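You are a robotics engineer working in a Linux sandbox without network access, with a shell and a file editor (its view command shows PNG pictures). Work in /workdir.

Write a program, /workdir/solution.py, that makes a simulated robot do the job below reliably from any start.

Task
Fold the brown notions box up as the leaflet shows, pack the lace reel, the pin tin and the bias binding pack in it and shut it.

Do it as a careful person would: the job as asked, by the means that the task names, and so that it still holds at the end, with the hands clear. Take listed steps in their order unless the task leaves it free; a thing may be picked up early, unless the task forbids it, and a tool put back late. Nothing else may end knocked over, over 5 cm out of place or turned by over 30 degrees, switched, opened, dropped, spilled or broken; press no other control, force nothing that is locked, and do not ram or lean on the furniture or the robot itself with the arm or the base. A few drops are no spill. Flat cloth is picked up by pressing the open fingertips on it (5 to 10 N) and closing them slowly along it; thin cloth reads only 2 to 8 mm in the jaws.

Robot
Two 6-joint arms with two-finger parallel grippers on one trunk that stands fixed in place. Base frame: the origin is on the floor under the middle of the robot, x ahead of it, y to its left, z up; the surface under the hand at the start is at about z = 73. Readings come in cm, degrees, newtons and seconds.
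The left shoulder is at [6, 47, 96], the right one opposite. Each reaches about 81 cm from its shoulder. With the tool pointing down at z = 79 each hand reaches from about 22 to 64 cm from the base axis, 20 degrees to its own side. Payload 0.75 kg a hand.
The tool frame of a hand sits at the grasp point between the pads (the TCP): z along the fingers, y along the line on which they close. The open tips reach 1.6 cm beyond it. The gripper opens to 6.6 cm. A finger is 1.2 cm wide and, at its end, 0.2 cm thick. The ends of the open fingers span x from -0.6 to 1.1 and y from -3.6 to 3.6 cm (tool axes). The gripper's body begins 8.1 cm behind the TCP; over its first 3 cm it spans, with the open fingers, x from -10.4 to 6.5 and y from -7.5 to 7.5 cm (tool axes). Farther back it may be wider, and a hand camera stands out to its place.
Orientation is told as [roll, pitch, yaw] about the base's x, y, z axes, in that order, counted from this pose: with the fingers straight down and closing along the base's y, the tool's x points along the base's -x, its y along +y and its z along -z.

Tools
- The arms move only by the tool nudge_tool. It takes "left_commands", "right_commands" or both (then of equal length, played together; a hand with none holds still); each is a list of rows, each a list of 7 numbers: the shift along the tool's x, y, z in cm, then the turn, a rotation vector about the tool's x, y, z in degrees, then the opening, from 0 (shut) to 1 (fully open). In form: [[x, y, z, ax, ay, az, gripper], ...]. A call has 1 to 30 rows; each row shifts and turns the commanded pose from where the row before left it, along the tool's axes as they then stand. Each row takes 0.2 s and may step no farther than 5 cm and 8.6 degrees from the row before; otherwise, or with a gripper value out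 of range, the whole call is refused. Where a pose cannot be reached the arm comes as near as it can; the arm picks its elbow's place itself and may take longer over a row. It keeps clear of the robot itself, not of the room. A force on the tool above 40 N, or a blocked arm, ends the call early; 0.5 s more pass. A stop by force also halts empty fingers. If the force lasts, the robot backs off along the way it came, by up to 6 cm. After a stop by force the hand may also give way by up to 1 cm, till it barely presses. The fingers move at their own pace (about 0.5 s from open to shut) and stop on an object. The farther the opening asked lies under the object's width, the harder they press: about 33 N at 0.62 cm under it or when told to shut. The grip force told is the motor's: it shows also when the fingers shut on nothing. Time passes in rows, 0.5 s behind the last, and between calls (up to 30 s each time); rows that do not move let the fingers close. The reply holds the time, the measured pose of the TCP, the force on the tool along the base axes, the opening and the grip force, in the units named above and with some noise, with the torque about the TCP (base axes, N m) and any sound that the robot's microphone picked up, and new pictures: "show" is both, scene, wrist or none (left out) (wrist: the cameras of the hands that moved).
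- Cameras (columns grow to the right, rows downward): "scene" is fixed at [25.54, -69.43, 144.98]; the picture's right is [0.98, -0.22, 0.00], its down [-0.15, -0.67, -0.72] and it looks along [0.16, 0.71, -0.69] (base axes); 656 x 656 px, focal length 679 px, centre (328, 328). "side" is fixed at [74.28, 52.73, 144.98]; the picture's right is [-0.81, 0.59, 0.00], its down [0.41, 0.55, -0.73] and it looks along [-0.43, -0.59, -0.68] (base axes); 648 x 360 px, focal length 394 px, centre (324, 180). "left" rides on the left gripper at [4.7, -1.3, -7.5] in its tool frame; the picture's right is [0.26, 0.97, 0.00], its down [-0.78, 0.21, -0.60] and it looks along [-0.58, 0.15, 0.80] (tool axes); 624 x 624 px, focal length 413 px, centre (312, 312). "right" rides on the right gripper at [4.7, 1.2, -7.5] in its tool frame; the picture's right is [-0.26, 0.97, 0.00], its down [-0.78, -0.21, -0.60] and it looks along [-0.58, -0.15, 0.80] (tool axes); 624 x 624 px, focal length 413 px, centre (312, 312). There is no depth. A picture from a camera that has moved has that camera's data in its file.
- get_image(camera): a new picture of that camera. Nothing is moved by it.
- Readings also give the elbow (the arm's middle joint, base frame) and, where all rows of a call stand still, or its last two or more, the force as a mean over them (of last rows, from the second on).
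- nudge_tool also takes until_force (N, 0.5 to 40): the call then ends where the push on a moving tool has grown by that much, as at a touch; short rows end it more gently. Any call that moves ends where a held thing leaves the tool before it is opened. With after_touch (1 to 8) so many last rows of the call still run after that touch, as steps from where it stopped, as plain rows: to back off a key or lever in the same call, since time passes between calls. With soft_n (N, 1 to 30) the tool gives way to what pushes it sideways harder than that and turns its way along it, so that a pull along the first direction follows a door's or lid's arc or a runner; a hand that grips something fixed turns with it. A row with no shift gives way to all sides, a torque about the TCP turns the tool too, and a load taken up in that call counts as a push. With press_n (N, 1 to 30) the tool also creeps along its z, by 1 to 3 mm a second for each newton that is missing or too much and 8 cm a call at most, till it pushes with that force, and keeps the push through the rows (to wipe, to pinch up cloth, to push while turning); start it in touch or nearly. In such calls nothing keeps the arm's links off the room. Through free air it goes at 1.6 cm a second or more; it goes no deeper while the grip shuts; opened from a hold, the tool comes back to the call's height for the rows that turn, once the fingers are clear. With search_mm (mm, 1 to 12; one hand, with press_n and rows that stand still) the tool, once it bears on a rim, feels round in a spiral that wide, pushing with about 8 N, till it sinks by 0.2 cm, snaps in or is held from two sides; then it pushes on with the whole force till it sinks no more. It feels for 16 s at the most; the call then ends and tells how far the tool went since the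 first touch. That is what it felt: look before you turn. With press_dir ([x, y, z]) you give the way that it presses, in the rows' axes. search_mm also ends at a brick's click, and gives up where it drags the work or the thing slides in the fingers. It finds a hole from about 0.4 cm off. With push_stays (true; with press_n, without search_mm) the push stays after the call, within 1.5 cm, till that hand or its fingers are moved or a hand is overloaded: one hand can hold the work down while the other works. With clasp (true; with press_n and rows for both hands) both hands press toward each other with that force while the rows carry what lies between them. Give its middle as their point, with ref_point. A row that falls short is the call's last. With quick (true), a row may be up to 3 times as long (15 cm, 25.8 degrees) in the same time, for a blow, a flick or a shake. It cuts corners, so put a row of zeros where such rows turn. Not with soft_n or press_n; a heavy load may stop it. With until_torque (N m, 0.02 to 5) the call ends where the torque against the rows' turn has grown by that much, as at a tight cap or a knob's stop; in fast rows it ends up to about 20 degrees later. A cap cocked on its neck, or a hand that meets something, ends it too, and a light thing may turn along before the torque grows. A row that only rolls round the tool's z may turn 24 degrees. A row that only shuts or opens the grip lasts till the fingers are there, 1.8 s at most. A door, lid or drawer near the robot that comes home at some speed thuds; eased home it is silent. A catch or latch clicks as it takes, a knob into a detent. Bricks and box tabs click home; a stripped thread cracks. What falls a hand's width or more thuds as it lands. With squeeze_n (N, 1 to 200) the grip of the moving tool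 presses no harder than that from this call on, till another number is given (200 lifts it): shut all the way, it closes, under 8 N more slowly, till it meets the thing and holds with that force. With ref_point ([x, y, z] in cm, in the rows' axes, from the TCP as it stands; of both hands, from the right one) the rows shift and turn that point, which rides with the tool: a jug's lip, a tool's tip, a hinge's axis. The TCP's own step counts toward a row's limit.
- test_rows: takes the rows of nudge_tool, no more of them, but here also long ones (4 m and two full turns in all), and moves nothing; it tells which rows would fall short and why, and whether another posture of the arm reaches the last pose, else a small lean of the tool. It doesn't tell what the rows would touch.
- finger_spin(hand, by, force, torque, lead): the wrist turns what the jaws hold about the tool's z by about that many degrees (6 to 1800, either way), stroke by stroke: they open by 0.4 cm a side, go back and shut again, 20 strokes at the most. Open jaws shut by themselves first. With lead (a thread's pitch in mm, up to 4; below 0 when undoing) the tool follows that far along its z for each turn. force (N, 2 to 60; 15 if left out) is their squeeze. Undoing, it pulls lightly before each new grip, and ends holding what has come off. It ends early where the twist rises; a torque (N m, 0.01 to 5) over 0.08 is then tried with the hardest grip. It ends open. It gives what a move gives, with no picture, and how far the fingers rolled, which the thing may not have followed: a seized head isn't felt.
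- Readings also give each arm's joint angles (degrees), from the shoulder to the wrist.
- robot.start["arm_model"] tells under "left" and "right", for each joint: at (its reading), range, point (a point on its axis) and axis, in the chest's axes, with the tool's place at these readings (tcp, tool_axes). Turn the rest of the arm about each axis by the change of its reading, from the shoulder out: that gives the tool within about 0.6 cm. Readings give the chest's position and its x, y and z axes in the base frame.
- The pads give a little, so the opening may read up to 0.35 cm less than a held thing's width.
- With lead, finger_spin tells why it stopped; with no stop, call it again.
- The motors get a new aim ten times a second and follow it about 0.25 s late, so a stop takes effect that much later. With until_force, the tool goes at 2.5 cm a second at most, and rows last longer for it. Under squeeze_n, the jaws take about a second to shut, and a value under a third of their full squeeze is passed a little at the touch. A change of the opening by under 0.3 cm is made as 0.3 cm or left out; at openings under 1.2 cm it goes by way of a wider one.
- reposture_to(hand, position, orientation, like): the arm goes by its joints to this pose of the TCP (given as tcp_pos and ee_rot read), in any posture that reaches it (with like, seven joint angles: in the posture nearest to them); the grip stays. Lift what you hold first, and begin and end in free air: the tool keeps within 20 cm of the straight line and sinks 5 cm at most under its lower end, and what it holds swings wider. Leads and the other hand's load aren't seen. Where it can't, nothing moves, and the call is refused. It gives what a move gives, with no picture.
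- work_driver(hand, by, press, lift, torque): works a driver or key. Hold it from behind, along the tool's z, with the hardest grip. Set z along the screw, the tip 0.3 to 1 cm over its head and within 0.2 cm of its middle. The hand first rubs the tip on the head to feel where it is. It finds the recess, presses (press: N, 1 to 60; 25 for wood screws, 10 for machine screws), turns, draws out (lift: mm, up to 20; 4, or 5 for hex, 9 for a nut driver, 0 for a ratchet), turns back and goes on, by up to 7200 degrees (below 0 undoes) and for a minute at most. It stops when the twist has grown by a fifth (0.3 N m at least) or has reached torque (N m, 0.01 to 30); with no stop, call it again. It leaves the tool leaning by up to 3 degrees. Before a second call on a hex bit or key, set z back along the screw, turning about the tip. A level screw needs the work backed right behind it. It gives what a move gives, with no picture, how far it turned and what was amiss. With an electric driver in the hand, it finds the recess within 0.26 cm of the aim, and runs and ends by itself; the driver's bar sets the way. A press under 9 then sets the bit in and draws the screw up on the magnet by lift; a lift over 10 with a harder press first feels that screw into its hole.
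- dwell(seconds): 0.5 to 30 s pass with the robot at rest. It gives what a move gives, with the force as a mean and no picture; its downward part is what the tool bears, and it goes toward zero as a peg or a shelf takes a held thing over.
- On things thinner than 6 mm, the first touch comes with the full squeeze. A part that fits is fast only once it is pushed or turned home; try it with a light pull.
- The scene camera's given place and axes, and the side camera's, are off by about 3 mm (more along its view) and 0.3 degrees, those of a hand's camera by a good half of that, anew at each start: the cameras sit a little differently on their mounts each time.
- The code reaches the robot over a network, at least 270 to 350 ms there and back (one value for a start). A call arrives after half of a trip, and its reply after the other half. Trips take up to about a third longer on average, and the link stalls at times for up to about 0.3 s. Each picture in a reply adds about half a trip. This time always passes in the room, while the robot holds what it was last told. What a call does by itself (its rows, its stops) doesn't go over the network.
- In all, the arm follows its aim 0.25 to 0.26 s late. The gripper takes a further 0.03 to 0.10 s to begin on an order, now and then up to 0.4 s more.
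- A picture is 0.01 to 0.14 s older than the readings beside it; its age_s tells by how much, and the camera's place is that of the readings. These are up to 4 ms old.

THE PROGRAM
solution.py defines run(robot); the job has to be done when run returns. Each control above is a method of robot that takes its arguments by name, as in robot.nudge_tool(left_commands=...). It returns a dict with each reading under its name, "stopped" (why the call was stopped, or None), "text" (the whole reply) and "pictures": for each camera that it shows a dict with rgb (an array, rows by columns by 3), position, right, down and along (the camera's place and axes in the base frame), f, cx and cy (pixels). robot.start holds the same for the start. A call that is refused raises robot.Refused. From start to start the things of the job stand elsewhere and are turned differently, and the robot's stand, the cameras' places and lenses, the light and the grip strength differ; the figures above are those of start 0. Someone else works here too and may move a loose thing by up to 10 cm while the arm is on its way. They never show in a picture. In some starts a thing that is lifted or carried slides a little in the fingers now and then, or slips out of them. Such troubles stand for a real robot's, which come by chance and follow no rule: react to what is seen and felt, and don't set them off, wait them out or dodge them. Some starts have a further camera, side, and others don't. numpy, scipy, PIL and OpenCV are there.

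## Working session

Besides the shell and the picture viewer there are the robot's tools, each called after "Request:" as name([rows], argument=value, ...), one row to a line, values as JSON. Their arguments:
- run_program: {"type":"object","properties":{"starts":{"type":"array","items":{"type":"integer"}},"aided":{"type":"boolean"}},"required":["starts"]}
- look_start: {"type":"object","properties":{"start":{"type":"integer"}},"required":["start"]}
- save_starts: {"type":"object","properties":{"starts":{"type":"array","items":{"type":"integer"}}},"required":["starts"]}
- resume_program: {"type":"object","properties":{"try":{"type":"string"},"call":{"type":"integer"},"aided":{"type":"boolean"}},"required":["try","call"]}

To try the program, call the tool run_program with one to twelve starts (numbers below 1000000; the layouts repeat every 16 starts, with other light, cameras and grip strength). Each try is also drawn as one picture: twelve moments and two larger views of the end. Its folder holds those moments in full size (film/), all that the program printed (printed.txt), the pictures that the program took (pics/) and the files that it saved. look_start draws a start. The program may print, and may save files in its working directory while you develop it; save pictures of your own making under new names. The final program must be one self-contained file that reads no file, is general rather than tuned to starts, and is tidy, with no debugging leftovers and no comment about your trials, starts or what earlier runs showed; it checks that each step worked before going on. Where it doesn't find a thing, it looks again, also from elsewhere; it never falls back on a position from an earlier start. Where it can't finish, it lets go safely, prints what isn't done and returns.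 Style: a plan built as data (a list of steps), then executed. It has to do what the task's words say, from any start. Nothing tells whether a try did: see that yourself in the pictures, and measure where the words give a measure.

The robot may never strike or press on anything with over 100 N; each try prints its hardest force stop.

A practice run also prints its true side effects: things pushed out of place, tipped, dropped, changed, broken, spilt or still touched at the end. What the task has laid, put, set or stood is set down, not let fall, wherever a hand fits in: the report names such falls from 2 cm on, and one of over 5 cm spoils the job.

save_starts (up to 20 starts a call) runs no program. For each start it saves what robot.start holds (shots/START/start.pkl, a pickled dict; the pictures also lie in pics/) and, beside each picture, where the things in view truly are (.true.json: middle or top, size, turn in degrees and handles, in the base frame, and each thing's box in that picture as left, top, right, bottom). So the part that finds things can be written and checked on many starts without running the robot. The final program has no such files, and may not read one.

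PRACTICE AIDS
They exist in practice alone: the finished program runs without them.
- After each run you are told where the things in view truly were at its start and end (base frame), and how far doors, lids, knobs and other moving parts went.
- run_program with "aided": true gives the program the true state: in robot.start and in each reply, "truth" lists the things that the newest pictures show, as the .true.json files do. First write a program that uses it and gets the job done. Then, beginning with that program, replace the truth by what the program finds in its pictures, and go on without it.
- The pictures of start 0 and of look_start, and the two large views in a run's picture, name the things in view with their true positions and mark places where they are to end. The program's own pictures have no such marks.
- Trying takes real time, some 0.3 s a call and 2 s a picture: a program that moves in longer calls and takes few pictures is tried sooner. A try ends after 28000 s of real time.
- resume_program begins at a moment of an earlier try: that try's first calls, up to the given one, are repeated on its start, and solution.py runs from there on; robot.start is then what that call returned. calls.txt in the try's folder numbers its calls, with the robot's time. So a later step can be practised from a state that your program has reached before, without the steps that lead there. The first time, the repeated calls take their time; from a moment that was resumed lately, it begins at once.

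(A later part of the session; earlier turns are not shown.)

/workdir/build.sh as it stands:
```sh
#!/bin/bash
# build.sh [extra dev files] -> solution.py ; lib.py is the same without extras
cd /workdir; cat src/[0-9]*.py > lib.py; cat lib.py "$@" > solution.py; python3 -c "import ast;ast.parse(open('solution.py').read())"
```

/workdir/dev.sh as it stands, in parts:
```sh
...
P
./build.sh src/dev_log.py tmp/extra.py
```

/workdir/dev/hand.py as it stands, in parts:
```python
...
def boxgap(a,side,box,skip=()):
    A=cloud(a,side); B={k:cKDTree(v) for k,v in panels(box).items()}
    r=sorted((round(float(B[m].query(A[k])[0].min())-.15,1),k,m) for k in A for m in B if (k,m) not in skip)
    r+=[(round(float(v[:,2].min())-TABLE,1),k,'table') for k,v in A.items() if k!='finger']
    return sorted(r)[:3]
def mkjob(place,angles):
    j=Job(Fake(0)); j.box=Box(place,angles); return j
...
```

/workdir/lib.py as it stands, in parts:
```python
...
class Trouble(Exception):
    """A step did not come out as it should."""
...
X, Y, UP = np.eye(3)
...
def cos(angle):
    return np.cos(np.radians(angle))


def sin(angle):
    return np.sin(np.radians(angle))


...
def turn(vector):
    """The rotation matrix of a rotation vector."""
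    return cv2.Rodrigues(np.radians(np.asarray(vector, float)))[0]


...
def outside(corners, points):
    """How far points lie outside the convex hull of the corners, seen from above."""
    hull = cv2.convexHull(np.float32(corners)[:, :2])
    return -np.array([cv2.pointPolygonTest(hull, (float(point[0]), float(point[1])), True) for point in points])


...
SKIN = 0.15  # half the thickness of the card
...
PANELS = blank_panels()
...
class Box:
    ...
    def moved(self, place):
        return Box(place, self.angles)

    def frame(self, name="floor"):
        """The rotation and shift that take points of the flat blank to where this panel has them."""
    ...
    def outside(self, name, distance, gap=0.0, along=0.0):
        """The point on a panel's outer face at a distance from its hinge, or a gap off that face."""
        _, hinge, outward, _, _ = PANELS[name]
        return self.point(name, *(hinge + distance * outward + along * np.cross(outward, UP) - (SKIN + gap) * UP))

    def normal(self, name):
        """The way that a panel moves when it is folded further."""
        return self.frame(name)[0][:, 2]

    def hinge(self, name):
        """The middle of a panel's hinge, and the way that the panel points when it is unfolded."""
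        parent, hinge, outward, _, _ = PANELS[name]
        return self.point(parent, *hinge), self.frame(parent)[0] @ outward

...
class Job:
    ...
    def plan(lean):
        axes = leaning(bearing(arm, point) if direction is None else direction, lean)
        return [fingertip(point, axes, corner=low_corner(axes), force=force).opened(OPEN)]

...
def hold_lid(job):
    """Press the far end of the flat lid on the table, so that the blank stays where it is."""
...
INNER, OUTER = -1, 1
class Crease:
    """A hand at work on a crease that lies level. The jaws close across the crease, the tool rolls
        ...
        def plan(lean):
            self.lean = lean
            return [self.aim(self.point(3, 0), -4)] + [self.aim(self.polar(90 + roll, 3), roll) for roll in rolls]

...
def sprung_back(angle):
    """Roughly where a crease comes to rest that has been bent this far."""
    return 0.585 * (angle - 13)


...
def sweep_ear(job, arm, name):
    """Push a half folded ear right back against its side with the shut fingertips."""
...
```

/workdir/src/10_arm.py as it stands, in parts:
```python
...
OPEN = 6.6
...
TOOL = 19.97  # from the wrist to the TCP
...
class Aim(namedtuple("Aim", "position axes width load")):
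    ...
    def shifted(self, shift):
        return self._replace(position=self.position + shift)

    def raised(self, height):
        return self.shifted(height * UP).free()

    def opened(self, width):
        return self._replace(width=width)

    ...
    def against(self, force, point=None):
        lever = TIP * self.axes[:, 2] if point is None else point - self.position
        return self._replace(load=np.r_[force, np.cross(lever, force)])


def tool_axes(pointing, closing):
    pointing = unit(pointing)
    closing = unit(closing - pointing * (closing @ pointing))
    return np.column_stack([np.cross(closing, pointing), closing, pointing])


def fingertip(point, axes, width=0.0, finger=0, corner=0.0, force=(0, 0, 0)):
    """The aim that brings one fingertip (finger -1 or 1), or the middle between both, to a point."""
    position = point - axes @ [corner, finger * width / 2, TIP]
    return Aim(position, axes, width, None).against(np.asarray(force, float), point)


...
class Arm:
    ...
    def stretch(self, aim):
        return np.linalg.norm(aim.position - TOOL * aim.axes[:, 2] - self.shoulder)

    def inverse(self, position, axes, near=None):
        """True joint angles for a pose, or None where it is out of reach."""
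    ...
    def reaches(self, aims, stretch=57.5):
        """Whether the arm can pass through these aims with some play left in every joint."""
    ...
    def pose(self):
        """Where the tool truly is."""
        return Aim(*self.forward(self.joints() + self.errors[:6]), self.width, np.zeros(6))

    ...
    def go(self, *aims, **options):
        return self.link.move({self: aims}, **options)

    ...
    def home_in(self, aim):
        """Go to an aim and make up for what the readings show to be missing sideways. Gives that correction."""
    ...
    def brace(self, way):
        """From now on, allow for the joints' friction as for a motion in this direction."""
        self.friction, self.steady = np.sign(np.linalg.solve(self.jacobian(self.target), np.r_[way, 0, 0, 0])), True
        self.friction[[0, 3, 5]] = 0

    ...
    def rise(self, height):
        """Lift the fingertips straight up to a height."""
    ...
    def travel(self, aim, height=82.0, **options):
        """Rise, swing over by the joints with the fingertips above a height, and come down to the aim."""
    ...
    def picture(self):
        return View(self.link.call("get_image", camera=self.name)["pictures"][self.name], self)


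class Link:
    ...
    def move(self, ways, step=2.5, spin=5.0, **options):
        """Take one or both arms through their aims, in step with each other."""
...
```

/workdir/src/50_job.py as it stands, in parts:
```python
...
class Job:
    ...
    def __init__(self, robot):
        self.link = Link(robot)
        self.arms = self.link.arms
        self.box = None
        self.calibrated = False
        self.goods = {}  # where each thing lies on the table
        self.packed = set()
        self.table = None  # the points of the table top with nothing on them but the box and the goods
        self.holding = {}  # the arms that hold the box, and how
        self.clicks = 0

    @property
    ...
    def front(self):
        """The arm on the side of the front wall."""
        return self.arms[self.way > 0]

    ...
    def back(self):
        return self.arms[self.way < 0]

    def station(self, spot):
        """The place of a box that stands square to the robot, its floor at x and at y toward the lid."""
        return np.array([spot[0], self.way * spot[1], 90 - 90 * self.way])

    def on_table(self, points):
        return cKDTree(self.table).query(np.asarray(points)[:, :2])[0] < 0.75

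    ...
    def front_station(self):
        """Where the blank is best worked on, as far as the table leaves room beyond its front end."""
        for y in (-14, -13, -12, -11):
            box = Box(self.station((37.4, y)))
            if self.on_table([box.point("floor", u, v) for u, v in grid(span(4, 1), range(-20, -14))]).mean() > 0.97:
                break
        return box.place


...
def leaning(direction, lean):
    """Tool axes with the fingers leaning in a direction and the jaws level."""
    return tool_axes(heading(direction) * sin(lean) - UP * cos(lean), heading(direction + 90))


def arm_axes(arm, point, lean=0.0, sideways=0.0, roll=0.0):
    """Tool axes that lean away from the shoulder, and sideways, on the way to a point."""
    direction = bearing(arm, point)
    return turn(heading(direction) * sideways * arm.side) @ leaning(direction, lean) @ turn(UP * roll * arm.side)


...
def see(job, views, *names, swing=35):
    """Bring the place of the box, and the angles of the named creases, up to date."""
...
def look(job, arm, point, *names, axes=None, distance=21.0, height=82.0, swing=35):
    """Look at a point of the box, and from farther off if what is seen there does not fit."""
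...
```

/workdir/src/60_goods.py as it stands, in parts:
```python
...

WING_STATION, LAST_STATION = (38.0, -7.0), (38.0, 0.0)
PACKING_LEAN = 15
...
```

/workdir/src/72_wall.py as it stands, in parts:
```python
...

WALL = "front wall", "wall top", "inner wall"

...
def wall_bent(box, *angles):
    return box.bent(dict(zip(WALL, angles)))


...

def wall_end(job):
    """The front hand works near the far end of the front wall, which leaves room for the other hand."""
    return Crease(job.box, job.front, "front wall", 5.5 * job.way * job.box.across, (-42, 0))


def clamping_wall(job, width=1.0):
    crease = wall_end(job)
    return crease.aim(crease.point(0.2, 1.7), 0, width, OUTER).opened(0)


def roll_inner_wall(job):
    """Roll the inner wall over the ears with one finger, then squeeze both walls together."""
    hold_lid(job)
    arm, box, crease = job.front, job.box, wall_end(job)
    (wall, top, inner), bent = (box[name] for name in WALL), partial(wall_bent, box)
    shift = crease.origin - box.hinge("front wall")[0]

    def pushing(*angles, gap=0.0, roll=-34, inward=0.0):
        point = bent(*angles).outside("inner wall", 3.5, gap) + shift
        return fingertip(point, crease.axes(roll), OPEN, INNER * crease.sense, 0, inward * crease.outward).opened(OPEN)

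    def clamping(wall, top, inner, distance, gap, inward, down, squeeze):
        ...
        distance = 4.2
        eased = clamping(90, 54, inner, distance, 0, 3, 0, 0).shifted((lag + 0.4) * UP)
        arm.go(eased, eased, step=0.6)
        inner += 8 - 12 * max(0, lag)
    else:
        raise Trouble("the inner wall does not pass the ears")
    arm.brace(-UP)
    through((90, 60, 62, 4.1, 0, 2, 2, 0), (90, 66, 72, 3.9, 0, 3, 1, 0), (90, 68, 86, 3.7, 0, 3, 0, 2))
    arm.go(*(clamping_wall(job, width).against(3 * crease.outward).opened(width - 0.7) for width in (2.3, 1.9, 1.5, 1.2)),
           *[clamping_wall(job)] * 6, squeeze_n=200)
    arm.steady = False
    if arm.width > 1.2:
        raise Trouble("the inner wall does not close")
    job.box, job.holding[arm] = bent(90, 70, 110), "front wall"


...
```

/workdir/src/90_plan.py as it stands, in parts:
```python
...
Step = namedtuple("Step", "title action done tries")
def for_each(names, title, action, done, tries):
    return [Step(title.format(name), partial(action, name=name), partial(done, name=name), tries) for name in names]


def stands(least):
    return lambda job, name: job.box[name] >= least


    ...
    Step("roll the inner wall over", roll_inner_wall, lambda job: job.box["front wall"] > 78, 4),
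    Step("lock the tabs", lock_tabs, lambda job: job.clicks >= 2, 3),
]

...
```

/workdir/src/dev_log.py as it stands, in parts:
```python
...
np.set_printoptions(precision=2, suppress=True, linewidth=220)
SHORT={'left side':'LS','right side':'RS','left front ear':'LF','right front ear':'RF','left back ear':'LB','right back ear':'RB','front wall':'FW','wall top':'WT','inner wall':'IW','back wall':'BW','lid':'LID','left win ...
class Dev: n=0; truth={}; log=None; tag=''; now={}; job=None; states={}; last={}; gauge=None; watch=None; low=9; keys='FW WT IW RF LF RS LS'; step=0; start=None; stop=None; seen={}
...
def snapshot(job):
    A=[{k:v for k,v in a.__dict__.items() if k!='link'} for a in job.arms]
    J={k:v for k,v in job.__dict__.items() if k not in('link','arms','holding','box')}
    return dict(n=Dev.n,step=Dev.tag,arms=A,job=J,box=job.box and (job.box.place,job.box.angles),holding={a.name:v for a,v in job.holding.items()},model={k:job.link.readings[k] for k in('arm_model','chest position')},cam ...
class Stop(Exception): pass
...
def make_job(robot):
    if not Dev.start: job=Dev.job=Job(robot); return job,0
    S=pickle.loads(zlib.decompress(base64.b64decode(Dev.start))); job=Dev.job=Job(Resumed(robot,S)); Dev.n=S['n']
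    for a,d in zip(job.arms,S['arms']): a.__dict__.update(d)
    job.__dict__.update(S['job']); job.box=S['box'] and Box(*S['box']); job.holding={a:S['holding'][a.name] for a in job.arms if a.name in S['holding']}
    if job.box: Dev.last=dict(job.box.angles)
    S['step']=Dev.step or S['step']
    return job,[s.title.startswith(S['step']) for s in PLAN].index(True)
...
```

```bash
cd /workdir && python3 - <<'P'
s=open('src/72_wall.py').read()
a=s.index("def wall_end(job):"); b=s.index("def roll_inner_wall")
s=s[:a]+'''# where the front hand takes the front wall: how far from its middle, and how high the fingertips are
WALL_GRIPS = {"far end": (5.5, 1.7), "middle": (0.0, 0.8)}


def wall_crease(job, where):
    return Crease(job.box, job.front, "front wall", WALL_GRIPS[where][0] * job.way * job.box.across, (-42, 0))


def gripping_wall(job, where, width=1.0):
    crease = wall_crease(job, where)
    return crease.aim(crease.point(0.2, WALL_GRIPS[where][1]), 0, width, OUTER).opened(0)


'''+s[b:]
s=s.replace("job.front, job.box, wall_end(job)",'job.front, job.box, wall_crease(job, "far end")')
a=s.index("    arm.go(*(clamping_wall(job, width)")
s=s[:a]+'''    shutting = partial(gripping_wall, job, "far end")
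    arm.go(*(shutting(width).against(3 * crease.outward).opened(width - 0.7) for width in (2.3, 1.9, 1.5, 1.2)),
           *[shutting()] * 6, squeeze_n=200)
    arm.steady = False
    if arm.width > 1.2:
        raise Trouble("the inner wall does not close")
    job.box = bent(90, 70, 110).bent({f"{side} {part}": 89 for side in ("left", "right") for part in ("side", "front ear")})
    job.holding[arm] = "far end"


def shove(job, spot, force=5.0):
    """Move the box by its front wall, and hold it down there."""
    arm = job.front
    if job.holding.pop(job.back, None):
        job.back.rise(83)
    free = arm.aim().free()
    job.box = job.box.moved(job.station(spot))
    aim = gripping_wall(job, job.holding[arm])
    arm.go(free, aim, aim, *[aim.against(force * UP)] * 2, step=1.5)
    job.box = job.box.moved(job.box.place + (arm.pose().position - aim.position) * [1, 1, 0])


def release_wall(job):
    arm, aim = job.front, job.front.aim().free()
    del job.holding[arm]
    arm.steady = False
    arm.go(aim, *[aim.opened(3)] * 3, aim.opened(3).raised(6), squeeze_n=200)


def lock_tabs(job):
    """While the front hand squeezes the walls, press the wall top down until the tabs click into their slots."""
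    shove(job, LOCK_STATION)
    arm, holder, clamp = job.back, job.front, job.front.aim()
    axes = leaning(-52 * arm.side, 38) @ turn(-90 * arm.side * UP)

    def pressing(height, force=0.0):
        point = job.box.point("floor", -6.5 * job.way, -6.35, 5.15 + height)
        return fingertip(point, axes, 0.4, -np.sign(axes[2, 1]), force=force * UP).opened(0)

    arm.travel(pressing(4).shifted(4 * arm.side * Y).opened(OPEN), 83)
    see(job, [arm.picture()])
    arm.go(pressing(2), pressing(2))
    shift = arm.home_in(pressing(0.4))
    arm.brace(-UP)
    holder.go(*[clamp] * 4, squeeze_n=11)
    for force in (10, 17, 23):
        arm.go(*[pressing(-0.1, force).shifted(shift)] * 3)
        if (arm.pose().position - arm.aim().position)[2] < -0.8:
            raise Trouble("the fingers have slid off the wall top")
    if not job.clicks:
        holder.go(*[clamp.shifted(-UP).against(16 * UP)] * 5, step=0.4)
    if job.clicks:
        holder.go(*[holder.aim().free().opened(2.5)] * 5)
    arm.steady = False
    arm.go(pressing(0), pressing(2), pressing(4).shifted(8 * arm.side * Y))
    if job.clicks:
        release_wall(job)
        job.box = wall_bent(job.box, 89.5, 90, 89)
        look(job, holder, job.box.point("floor", 0, -3), distance=24)
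    else:
        holder.go(clamp.opened(0), squeeze_n=200)
'''
open('src/72_wall.py','w').write(s)

s=open('src/50_job.py').read()
s=s.replace("        self.clicks = 0\n",'''        self.creased = set()  # the panels that have been bent as far as they need

    @property
    def clicks(self):
        return self.link.sounds.count("click")
''')
open('src/50_job.py','w').write(s)
s=open('src/60_goods.py').read()
s=s.replace("WING_STATION, LAST_STATION = (38.0, -7.0), (38.0, 0.0)","LOCK_STATION, LID_STATION, LAST_STATION = (38.0, -7.0), (40.0, -5.0), (38.0, 0.0)")
open('src/60_goods.py','w').write(s)
s=open('src/dev_log.py').read()
s=s.replace("return dict(n=Dev.n,step=Dev.tag,","return dict(sounds=job.link.sounds,n=Dev.n,step=Dev.tag,").replace("    job.__dict__.update(S['job']);","    S['job'].pop('clicks',0); job.link.sounds=S.get('sounds',''); job.__dict__.update(S['job']);")
s=s.replace("job.holding={a:S['holding'][a.name] for","job.holding={a:S['holding'][a.name].replace('front wall','far end') for")
open('src/dev_log.py','w').write(s)
P
cat > src/80_lid.py <<'P'


# ---------------------------------------------------------------------------------- back wall, wings and flap

TAPER = 18.0  # the angle between the side of a finger and its axis
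HIGH = 92.0  # a height that clears the raised lid


def square_ear(job, name):
    hold_lid(job)
    sweep_ear(job, job.front, name)
    job.creased.add(name)
    look(job, job.front, job.box.outside(name, 3), name, distance=24)


def seize_wall(job, spot, force):
    """Take the locked front wall by its middle, bring the box to a spot and hold it down."""
    arm = job.front
    if arm not in job.holding:
        look(job, arm, job.box.point("floor", 0, -4), distance=24, height=84)
        aim = gripping_wall(job, "middle")
        arm.travel(aim.opened(4), 84)
        arm.go(*[aim] * 5, squeeze_n=200)
        if not 0.6 < arm.width < 1.3:
            raise Trouble("the front wall is not between the fingers")
        job.holding[arm] = "middle"
    shove(job, spot, force)


def inspect_lid(job, *names, swing=35):
    arm, point = job.back, job.box.outside("lid", 8)
    look(job, arm, point, *names, axes=arm_axes(arm, point, 10), distance=27, height=HIGH, swing=swing)


def raise_back_wall(job):
    """Tip the box forward so that the lid leaves the table, get under the lid and push the back wall upright."""
    seize_wall(job, LID_STATION, 0)
    arm, box, grip = job.back, job.box, job.front.aim()
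    pivot, axes = box.point("floor", 0, -7.05, -SKIN), leaning(box.place[2] - 90, 55)

    def tipped(angle):
        rotation = turn(box.across * angle)
        return grip._replace(position=pivot + rotation @ (grip.position - pivot), axes=rotation @ grip.axes)

    def lifting(wall, lid=0.0, gap=0.0):
        return fingertip(box.bent({"back wall": wall, "lid": lid}).outside("flap", 2, gap), axes, corner=-0.6).opened(3)

    first = box["back wall"]
    under, tilt = lifting(max(18, first - 10)), max(0, 18 - first)
    arm.travel(under.shifted(6 * box.backward), 82 if first < 10 else HIGH)
    job.front.go(tipped(tilt / 2), tipped(tilt))
    arm.go(under)
    job.link.move({arm: [lifting(32), lifting(40), lifting(48)],
                   job.front: [tipped(tilt * 0.6), tipped(0), tipped(0).against(8 * UP)]}, step=1.5)
    arm.go(*(lifting(wall, 8) for wall in range(50, 91, 10)), *[lifting(90, 14)] * 2,
           *map(lifting, range(85, 34, -10)), lifting(35, gap=1.5), lifting(35, gap=1.5).shifted(7 * box.backward), step=1.8)
    job.box = box.bent({"back wall": sprung_back(86)})
    inspect_lid(job, "back wall", "lid", swing=45)


class Wing:
    """The back hand at work on a wing of the raised lid, with one edge of its fingers along the crease."""

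    def __init__(self, box, name):
        self.origin = box.point("lid", PANELS[name].hinge[0], 20.4)
        self.outward, self.up, self.along = box.hinge(name)[1], box.normal("lid"), -box.frame("lid")[0][:, 1]

    def ray(self, angle):
        return self.outward * cos(angle) + self.up * sin(angle)

    def aim(self, angle, distance, taper, sense, width):
        axes = tool_axes(self.along * cos(taper) + self.ray(angle) * sin(taper), sense * self.ray(angle + 90))
        return fingertip(self.origin + distance * self.ray(angle), axes).opened(width)

    def holding(self, sense, angle, width=0.0):
        return self.aim(angle, 2.7, -TAPER, sense, width)

    def pinching(self, sense, angle, play=0.0):
        """The jaws across the wing and the lid, both from outside."""
        half = 90 - angle / 2
        return self.aim(180 - half, 3.1 * cos(half) - 0.63, TAPER, sense, 6.2 * sin(half) + 0.3 + play)

    def drawn_back(self, aim):
        return aim.shifted(-10 * self.along)


def easier_sense(arm, plan):
    """Which way round the jaws go through a plan with the least twist of the wrist."""
    senses = [sense for sense in (1, -1) if arm.reaches(plan(sense))]
    if not senses:
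        raise Trouble(f"the work is out of the {arm.name} hand's reach")
    return min(senses, key=lambda sense: max(abs(arm.inverse(*aim[:2])[5]) for aim in plan(sense)))


def turn_wing(job, arm, name):
    """Take a wing by its faces and turn it past upright."""
    wing, angles = Wing(job.box, name), np.linspace(job.box[name], 116, 16)
    holding = partial(wing.holding, easier_sense(arm, lambda sense: [wing.holding(sense, angle) for angle in angles]))
    arm.travel(wing.drawn_back(holding(angles[0], 4)), HIGH)
    arm.go(*[holding(angles[0], 4)] * 2, *[holding(angles[0])] * 4, *map(holding, angles), holding(angles[-1]),
           spin=8, squeeze_n=200)
    arm.go(*map(holding, np.linspace(angles[-1], 62, 8)), *[holding(62, 2.5)] * 3, wing.drawn_back(holding(62, 2.5)), spin=8)
    job.box = job.box.bent({name: sprung_back(angles[-1] - 3)})


def flatten_wing(job, arm, name):
    """Squeeze a half raised wing flat on to the lid, so that it springs back to about square."""
    wing, angles = Wing(job.box, name), np.linspace(job.box[name], 180, 20)
    pinching = partial(wing.pinching, easier_sense(arm, lambda sense: [wing.pinching(sense, angle) for angle in angles]))
    arm.travel(wing.drawn_back(pinching(angles[0]).opened(OPEN)), HIGH)
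    arm.go(*[pinching(angles[0]).opened(OPEN)] * 2)
    arm.go(*(pinching(angle, -0.2) for angle in angles), *[pinching(180).opened(0)] * 3, squeeze_n=200)
    arm.go(*map(pinching, np.linspace(175, 85, 13)), *[pinching(85, 1.6)] * 2, wing.drawn_back(pinching(85, 1.6)))
    job.box = job.box.bent({name: sprung_back(172)})


def fold_wing(job, name):
    seize_wall(job, LID_STATION, 16)
    (turn_wing if job.box[name] < 48 else flatten_wing)(job, job.back, name)
    inspect_lid(job, "back wall", "lid", name, swing=40)


def fold_flap(job):
    """Take the flap by its faces and bend it square; half sprung back, it will hold the shut lid."""
    seize_wall(job, LID_STATION, 8)
    arm, box = job.back, job.box
    wall, first = box["back wall"], box["flap"]

    def holding(share, flap, width=0.0):
        bent = box.bent({"back wall": wall + share * (20 - box["lid"] - wall), "flap": flap})
        axes = tool_axes(-bent.frame("flap")[0][:, 1], sense * bent.normal("flap"))
        return fingertip(bent.outside("flap", 1.6, -SKIN), axes).opened(width)

    sense = -job.way
    start, last = holding(0, first, 4), holding(0.2, 48, 2.5)
    arm.travel(start.shifted(-6 * start.axes[:, 2]), HIGH)
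    arm.go(start, start, *[holding(0, first)] * 4,
           *(holding(share, first + share * (96 - first)) for share in np.linspace(0, 1, 13)), holding(1, 96), spin=8, squeeze_n=200)
    arm.go(*(holding(0.2 + 0.8 * share, 50 + 46 * share) for share in np.linspace(1, 0, 7)), *[last] * 3,
           last.shifted(-5 * last.axes[:, 2]), spin=8)
    job.box = box.bent({"flap": sprung_back(94)})
    inspect_lid(job, "back wall", "lid", "flap", swing=40)
P
python3 - <<'P'
s=open('/workdir/src/90_plan.py').read()
s=s.replace('''lambda job: job.clicks >= 2, 3),
''','''lambda job: job.clicks and job.front not in job.holding, 3),
    *for_each(("right back ear", "left back ear"), "set the {} square", square_ear,
              lambda job, name: name in job.creased and job.box[name] >= 85, 3),
    Step("fold the back wall up", raise_back_wall, lambda job: job.box["back wall"] > 30, 3),
    *for_each(("right wing", "left wing"), "crease the {}", fold_wing, stands(84), 5),
    Step("crease the flap", fold_flap, lambda job: job.box["flap"] > 38, 3),
''')
open('/workdir/src/90_plan.py','w').write(s)
P
./build.sh; cat > tmp/a.py <<'P'
from dev.hand import *
A=dict(FRONT,**{'wall top':90,'inner wall':90,'left back ear':88,'right back ear':88,'back wall':40,'lid':1})
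job=mkjob((40,-5,0),A); L,R=job.arms
g=gripping_wall(job,'middle').opened(.9)
def rep(tag,a,box,skip=()):
    q=L.inverse(a.position,a.axes); print(tag,'q',q if q is None else q.round(0),'wr',a.position-TOOL*a.axes[:,2],'st %.0f'%L.stretch(a),gap(g,-1,a,1)[0],boxgap(a,1,box,skip)[:2])
for n in('right wing','left wing'):
    w=Wing(job.box,n)
    for sense in(1,-1):
        print(n,sense)
        rep('back',w.drawn_back(w.holding(sense,0,4)),job.box)
        for t in(0,60,116): rep(f'hold {t}',w.holding(sense,t,.3),job.box.bent({n:t}),[('finger',n)])
        for t in(58,120,176): rep(f'pinch {t}',w.pinching(sense,t),job.box.bent({n:t}),[('finger',n),('finger','lid')])
P
python3 -m tmp.a
```

```text
right wing 1
back q [ -13.   44.   68.  -51.   84. -171.] wr [ 57.6  35.2 102. ] st 53 23.9 [(4.7, 'finger', 'flap'), (6.6, 'finger', 'lid')]
hold 0 q [ -21.   55.   60.  -53.   76. -173.] wr [57.6 27.6 95.4] st 55 17.6 [(2.0, 'finger', 'lid'), (2.5, 'finger', 'flap')]
hold 60 q [ -28.   45.   68.  -38.   65. -128.] wr [ 52.9  22.3 101.5] st 53 15.4 [(2.0, 'finger', 'lid'), (2.2, 'finger', 'flap')]
hold 116 q [-33.  31.  93. -39.  37. -73.] wr [ 44.1  22.1 101.8] st 46 14.5 [(0.5, 'finger', 'flap'), (0.9, 'finger', 'lid')]
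pinch 58 q [-20.  47.  86. -78.  66. -28.] wr [51.  30.9 91.6] st 48 16.1 [(-0.0, 'finger', 'flap'), (1.5, 'plate', 'flap')]
pinch 120 q [-21.  47.  81. -67.  70.  -8.] wr [52.2 29.1 93.7] st 50 14.8 [(0.0, 'finger', 'flap'), (1.4, 'plate', 'flap')]
pinch 176 q [-23.  46.  79. -57.  70.  12.] wr [52.4 27.7 95.3] st 50 15.9 [(0.0, 'finger', 'flap'), (1.3, 'cube', 'flap')]
right wing -1
back q [-13.  44.  68. -51.  84.   9.] wr [ 57.6  35.2 102. ] st 53 23.9 [(4.7, 'finger', 'flap'), (6.6, 'finger', 'lid')]
hold 0 q [-21.  55.  60. -53.  76.   7.] wr [57.6 27.6 95.4] st 55 17.6 [(2.0, 'finger', 'lid'), (2.5, 'cube', 'flap')]
hold 60 q [-28.  45.  68. -38.  65.  52.] wr [ 52.9  22.3 101.5] st 53 15.4 [(2.0, 'finger', 'lid'), (2.2, 'finger', 'flap')]
hold 116 q [-33.  31.  93. -39.  37. 107.] wr [ 44.1  22.1 101.8] st 46 14.5 [(0.5, 'finger', 'flap'), (0.9, 'finger', 'lid')]
pinch 58 q [-20.  47.  86. -78.  66. 152.] wr [51.  30.9 91.6] st 48 16.1 [(-0.0, 'finger', 'flap'), (1.5, 'plate', 'flap')]
pinch 120 q [-21.  47.  81. -67.  70. 172.] wr [52.2 29.1 93.7] st 50 14.8 [(0.0, 'finger', 'flap'), (1.4, 'plate', 'flap')]
pinch 176 q [ -23.   46.   79.  -57.   70. -168.] wr [52.4 27.7 95.3] st 50 15.9 [(0.0, 'finger', 'flap'), (1.3, 'plate', 'flap')]
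left wing 1
back q [ -36.   -6.  150. -115.   26. -117.] wr [ 22.4  35.2 102. ] st 21 23.9 [(4.7, 'finger', 'flap'), (6.6, 'finger', 'lid')]
hold 0 q [ -50.   16.  142. -153.   31.  -88.] wr [22.4 27.6 95.4] st 25 17.6 [(2.0, 'finger', 'lid'), (2.5, 'cube', 'flap')]
hold 60 q [-49.  13. 125. -55.  17. 116.] wr [ 27.1  22.3 101.5] st 33 15.4 [(2.0, 'finger', 'lid'), (2.2, 'finger', 'flap')]
hold 116 q [-40.  21. 110. -47.  43.  62.] wr [ 35.9  22.1 101.8] st 39 14.5 [(0.5, 'finger', 'flap'), (0.9, 'finger', 'lid')]
pinch 58 q [ -35.   27.  135. -126.   53.  140.] wr [29.  30.9 91.6] st 28 16.1 [(-0.0, 'finger', 'flap'), (1.5, 'plate', 'flap')]
pinch 120 q [ -39.   22.  136. -136.   42.  113.] wr [27.8 29.1 93.7] st 28 14.8 [(0.0, 'finger', 'flap'), (1.4, 'plate', 'flap')]
pinch 176 q [ -42.   20.  134. -138.   30.   85.] wr [27.6 27.7 95.3] st 29 15.9 [(0.0, 'finger', 'flap'), (1.3, 'plate', 'flap')]
left wing -1
back q [ -36.   -6.  150. -115.   26.   63.] wr [ 22.4  35.2 102. ] st 21 23.9 [(4.7, 'finger', 'flap'), (6.6, 'finger', 'lid')]
hold 0 q [ -50.   16.  142. -153.   31.   92.] wr [22.4 27.6 95.4] st 25 17.6 [(2.0, 'finger', 'lid'), (2.5, 'finger', 'flap')]
hold 60 q [-49.  13. 125. -55.  17. -64.] wr [ 27.1  22.3 101.5] st 33 15.4 [(2.0, 'finger', 'lid'), (2.2, 'finger', 'flap')]
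hold 116 q [ -40.   21.  110.  -47.   43. -118.] wr [ 35.9  22.1 101.8] st 39 14.5 [(0.5, 'finger', 'flap'), (0.9, 'finger', 'lid')]
pinch 58 q [ -35.   27.  135. -126.   53.  -40.] wr [29.  30.9 91.6] st 28 16.1 [(-0.0, 'finger', 'flap'), (1.3, 'cube', 'flap')]
pinch 120 q [ -39.   22.  136. -136.   42.  -67.] wr [27.8 29.1 93.7] st 28 14.8 [(0.0, 'finger', 'flap'), (1.3, 'cube', 'flap')]
pinch 176 q [ -42.   20.  134. -138.   30.  -95.] wr [27.6 27.7 95.3] st 29 15.9 [(0.0, 'finger', 'flap'), (1.3, 'cube', 'flap')]
```

```bash
cd /workdir && python3 - <<'P'
s=open('src/50_job.py').read()
a=s.index("    def station(self, spot):"); b=s.index("    def on_table")
s=s[:a]+'''    def station(self, spot):
        """The place of a box for a spot (x, y, yaw) that is given as for a lid toward the robot's left."""
        return np.array([spot[0], self.way * spot[1], 90 + self.way * (spot[2] - 90)])

'''+s[b:]
s=s.replace("self.station((37.4, y))","self.station((37.4, y, 0))")
open('src/50_job.py','w').write(s)
s=open('src/60_goods.py').read()
s=s.replace("LOCK_STATION, LID_STATION, LAST_STATION = (38.0, -7.0), (40.0, -5.0), (38.0, 0.0)","LID_STATION, NEAR_WING_STATION, LAST_STATION = (38.0, -6.5, 0), (39.0, -9.0, -14), (38.0, 0.0, 0)")
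open('src/60_goods.py','w').write(s)
s=open('src/72_wall.py').read()
s=s.replace("LOCK_STATION","LID_STATION")
open('src/72_wall.py','w').write(s)
s=open('src/80_lid.py').read()
s=s.replace("    seize_wall(job, LID_STATION, 16)\n","    seize_wall(job, NEAR_WING_STATION if job.box.hinge(name)[1][0] < 0 else LID_STATION, 16)\n")
open('src/80_lid.py','w').write(s)
P
./build.sh; cat > tmp/a.py <<'P'
from dev.hand import *
A=dict(FRONT,**{'wall top':90,'inner wall':90,'left back ear':88,'right back ear':88,'back wall':40,'lid':1})
def rep(tag,a,box,skip=()):
    q=L.inverse(a.position,a.axes); print(tag,'q',q if q is None else q.round(0),'wr',a.position-TOOL*a.axes[:,2],'st %.0f'%L.stretch(a),gap(g,-1,a,1)[0],boxgap(a,1,box,skip)[:1])
for n,st in(('left wing',NEAR_WING_STATION),):
    job=mkjob(st,A); L,R=job.arms; g=gripping_wall(job,'middle').opened(.9)
    w=Wing(job.box,n)
    for sense in(1,-1):
        print(n,sense)
        rep('back',w.drawn_back(w.holding(sense,0,4)),job.box)
        for t in(0,60,116): rep(f'hold {t}',w.holding(sense,t,.3),job.box.bent({n:t}),[('finger',n)])
        for t in(58,176): rep(f'pinch {t}',w.pinching(sense,t),job.box.bent({n:t}),[('finger',n),('finger','lid')])
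job=mkjob(LID_STATION,dict(A,**{'left wing':92,'right wing':92})); L,R=job.arms; g=gripping_wall(job,'middle').opened(.9); box=job.box
for sense in(1,-1):
  for sh,fl,back in((0,0,6),(0,0,0),(.5,48,0),(1,96,0),(.2,48,5)):
    bent=box.bent({'back wall':40-21*sh,'flap':fl}); axes=tool_axes(-bent.frame('flap')[0][:,1],sense*bent.normal('flap'))
    a=fingertip(bent.outside('flap',1.6,-SKIN)-back*axes[:,2],axes).opened(.3); rep(f'flap {sense} {fl} x={axes[0,0]:.0f}',a,bent,[('finger','flap')])
box=box.bent({'left wing':0,'right wing':0})
for w,l,b in((18,0,6),(18,0,0),(50,8,0),(90,14,0),(35,0,8)):
    bent=box.bent({'back wall':w,'lid':l}); a=fingertip(bent.outside('flap',2)+b*Y,leaning(-90,55),corner=-.6).opened(3); rep(f'lift {w}',a,bent,[('finger','flap')])
P
python3 -m tmp.a
```

```text
left wing 1
back q [ -26.    7.  133.  -86.   39. -129.] wr [ 31.7  34.2 102. ] st 29 23.9 [(4.7, 'finger', 'flap')]
hold 0 q [ -40.   22.  129. -113.   34. -110.] wr [29.8 26.9 95.4] st 31 17.6 [(2.0, 'finger', 'lid')]
hold 60 q [-44.  20. 113. -50.  30. 127.] wr [ 33.1  20.6 101.5] st 38 15.4 [(2.0, 'finger', 'lid')]
hold 116 q [-39.  32.  92. -40.  57.  66.] wr [ 41.6  18.3 101.8] st 46 14.5 [(0.5, 'finger', 'flap')]
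pinch 58 q [ -31.   33.  117. -100.   56.  124.] wr [37.  28.5 91.6] st 36 16.1 [(-0.0, 'finger', 'flap')]
pinch 176 q [ -36.   27.  119. -102.   34.   62.] wr [34.9 25.7 95.3] st 36 15.9 [(0.0, 'finger', 'flap')]
left wing -1
back q [-26.   7. 133. -86.  39.  51.] wr [ 31.7  34.2 102. ] st 29 23.9 [(4.7, 'finger', 'flap')]
hold 0 q [ -40.   22.  129. -113.   34.   70.] wr [29.8 26.9 95.4] st 31 17.6 [(2.0, 'finger', 'lid')]
hold 60 q [-44.  20. 113. -50.  30. -53.] wr [ 33.1  20.6 101.5] st 38 15.4 [(2.0, 'finger', 'lid')]
hold 116 q [ -39.   32.   92.  -40.   57. -114.] wr [ 41.6  18.3 101.8] st 46 14.5 [(0.5, 'finger', 'flap')]
pinch 58 q [ -31.   33.  117. -100.   56.  -56.] wr [37.  28.5 91.6] st 36 16.1 [(-0.0, 'finger', 'flap')]
pinch 176 q [ -36.   27.  119. -102.   34. -118.] wr [34.9 25.7 95.3] st 36 15.9 [(0.0, 'finger', 'flap')]
flap 1 0 x=1 q [ -19.   12.  121.  -66.   51. -153.] wr [ 38.   35.8 103.8] st 35 25.0 [(7.5, 'finger', 'lid')]
flap 1 0 x=1 q [ -26.   20.  119.  -75.   45. -148.] wr [38.  31.2 99.8] st 36 20.1 [(1.5, 'finger', 'lid')]
flap 1 48 x=1 q [-40.  22. 102. -12.  49. 147.] wr [ 38.   20.2 104.7] st 43 17.8 [(1.5, 'finger', 'lid')]
flap 1 96 x=1 q [-51.  43.  75.  16.  83. 124.] wr [38.   6.8 99.9] st 52 9.8 [(1.4, 'finger', 'lid')]
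flap 1 48 x=1 q [-43.  20.  91.  -4.  66. 139.] wr [ 38.   17.1 111.7] st 47 18.3 [(6.5, 'finger', 'lid')]
flap -1 0 x=-1 q [-19.  12. 121. -66.  51.  27.] wr [ 38.   35.8 103.8] st 35 25.0 [(7.5, 'finger', 'lid')]
flap -1 0 x=-1 q [-26.  20. 119. -75.  45.  32.] wr [38.  31.2 99.8] st 36 20.1 [(1.5, 'finger', 'lid')]
flap -1 48 x=-1 q [-40.  22. 102. -12.  49. -33.] wr [ 38.   20.2 104.7] st 43 17.8 [(1.5, 'finger', 'lid')]
flap -1 96 x=-1 q [-51.  43.  75.  16.  83. -56.] wr [38.   6.8 99.9] st 52 9.8 [(1.4, 'finger', 'lid')]
flap -1 48 x=-1 q [-43.  20.  91.  -4.  66. -41.] wr [ 38.   17.1 111.7] st 47 18.3 [(6.5, 'finger', 'lid')]
lift 18 q [ -7.  31. 126. -81.  55. 152.] wr [38.  43.1 90.9] st 33 30.8 [(5.3, 'cube', 'table')]
lift 18 q [-17.  32. 123. -89.  52. 149.] wr [38.  37.1 90.9] st 34 24.8 [(1.9, 'finger', 'lid')]
lift 50 q [-29.  19. 116. -80.  47. 122.] wr [ 38.   29.5 101.2] st 37 17.2 [(1.8, 'finger', 'lid')]
lift 90 q [-45.  28.  92. -71.  38.  97.] wr [ 38.   15.  104.2] st 46 6.4 [(0.9, 'finger', 'lid')]
lift 35 q [ -8.  22. 127. -76.  57. 142.] wr [38.  42.6 96.1] st 32 29.9 [(9.6, 'finger', 'lid')]
```

```bash
cd /workdir; ls; ls src; wc -l src/*; cat dev.sh build.sh; cat tmp/x.py
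```

```text
build.sh
dev
dev.sh
lib.py
lib0.py
mk.sh
pics
plot.py
runs
sheet.py
shots
solution.py
src
start0
tmp
00_head.py
10_arm.py
20_box.py
30_vision.py
35_calib.py
37_goods.py
50_job.py
60_goods.py
70_front.py
72_wall.py
80_lid.py
90_plan.py
dev_log.py
   79 src/00_head.py
  328 src/10_arm.py
  132 src/20_box.py
  303 src/30_vision.py
   64 src/35_calib.py
   88 src/37_goods.py
  176 src/50_job.py
  132 src/60_goods.py
  283 src/70_front.py
  181 src/72_wall.py
  142 src/80_lid.py
   75 src/90_plan.py
   78 src/dev_log.py
 2061 total
#!/bin/bash
# dev.sh [run call] [stop title] [extra file]: build a development solution.py
cd /workdir; python3 - "$@" <<'P'
import sys,glob,pickle,zlib,base64
a=sys.argv[1:]+['']*4; s=''
if a[0] and a[0]!='-':
    r=a[0].split('_'); d=glob.glob(f'runs/{int(r[0]):03d}_start'+(r[1] if len(r)>1 else '*'))[0]; S=pickle.load(open(d+'/states.pkl','rb'))
    s+=f"Dev.start={base64.b64encode(zlib.compress(S[int(a[1])]))!r}\n"; print(d,pickle.loads(S[int(a[1])])['step'])
if a[2] and a[2]!='-': s+=f"Dev.stop={a[2]!r}\n"
if a[3]: s+=open(a[3]).read()
open('tmp/extra.py','w').write(s)
P
./build.sh src/dev_log.py tmp/extra.py
#!/bin/bash
# build.sh [extra dev files] -> solution.py ; lib.py is the same without extras
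cd /workdir; cat src/[0-9]*.py > lib.py; cat lib.py "$@" > solution.py; python3 -c "import ast;ast.parse(open('solution.py').read())"
Dev.watch='lock'; Dev.low=7; Dev.keys='FW WT IW RF'
```

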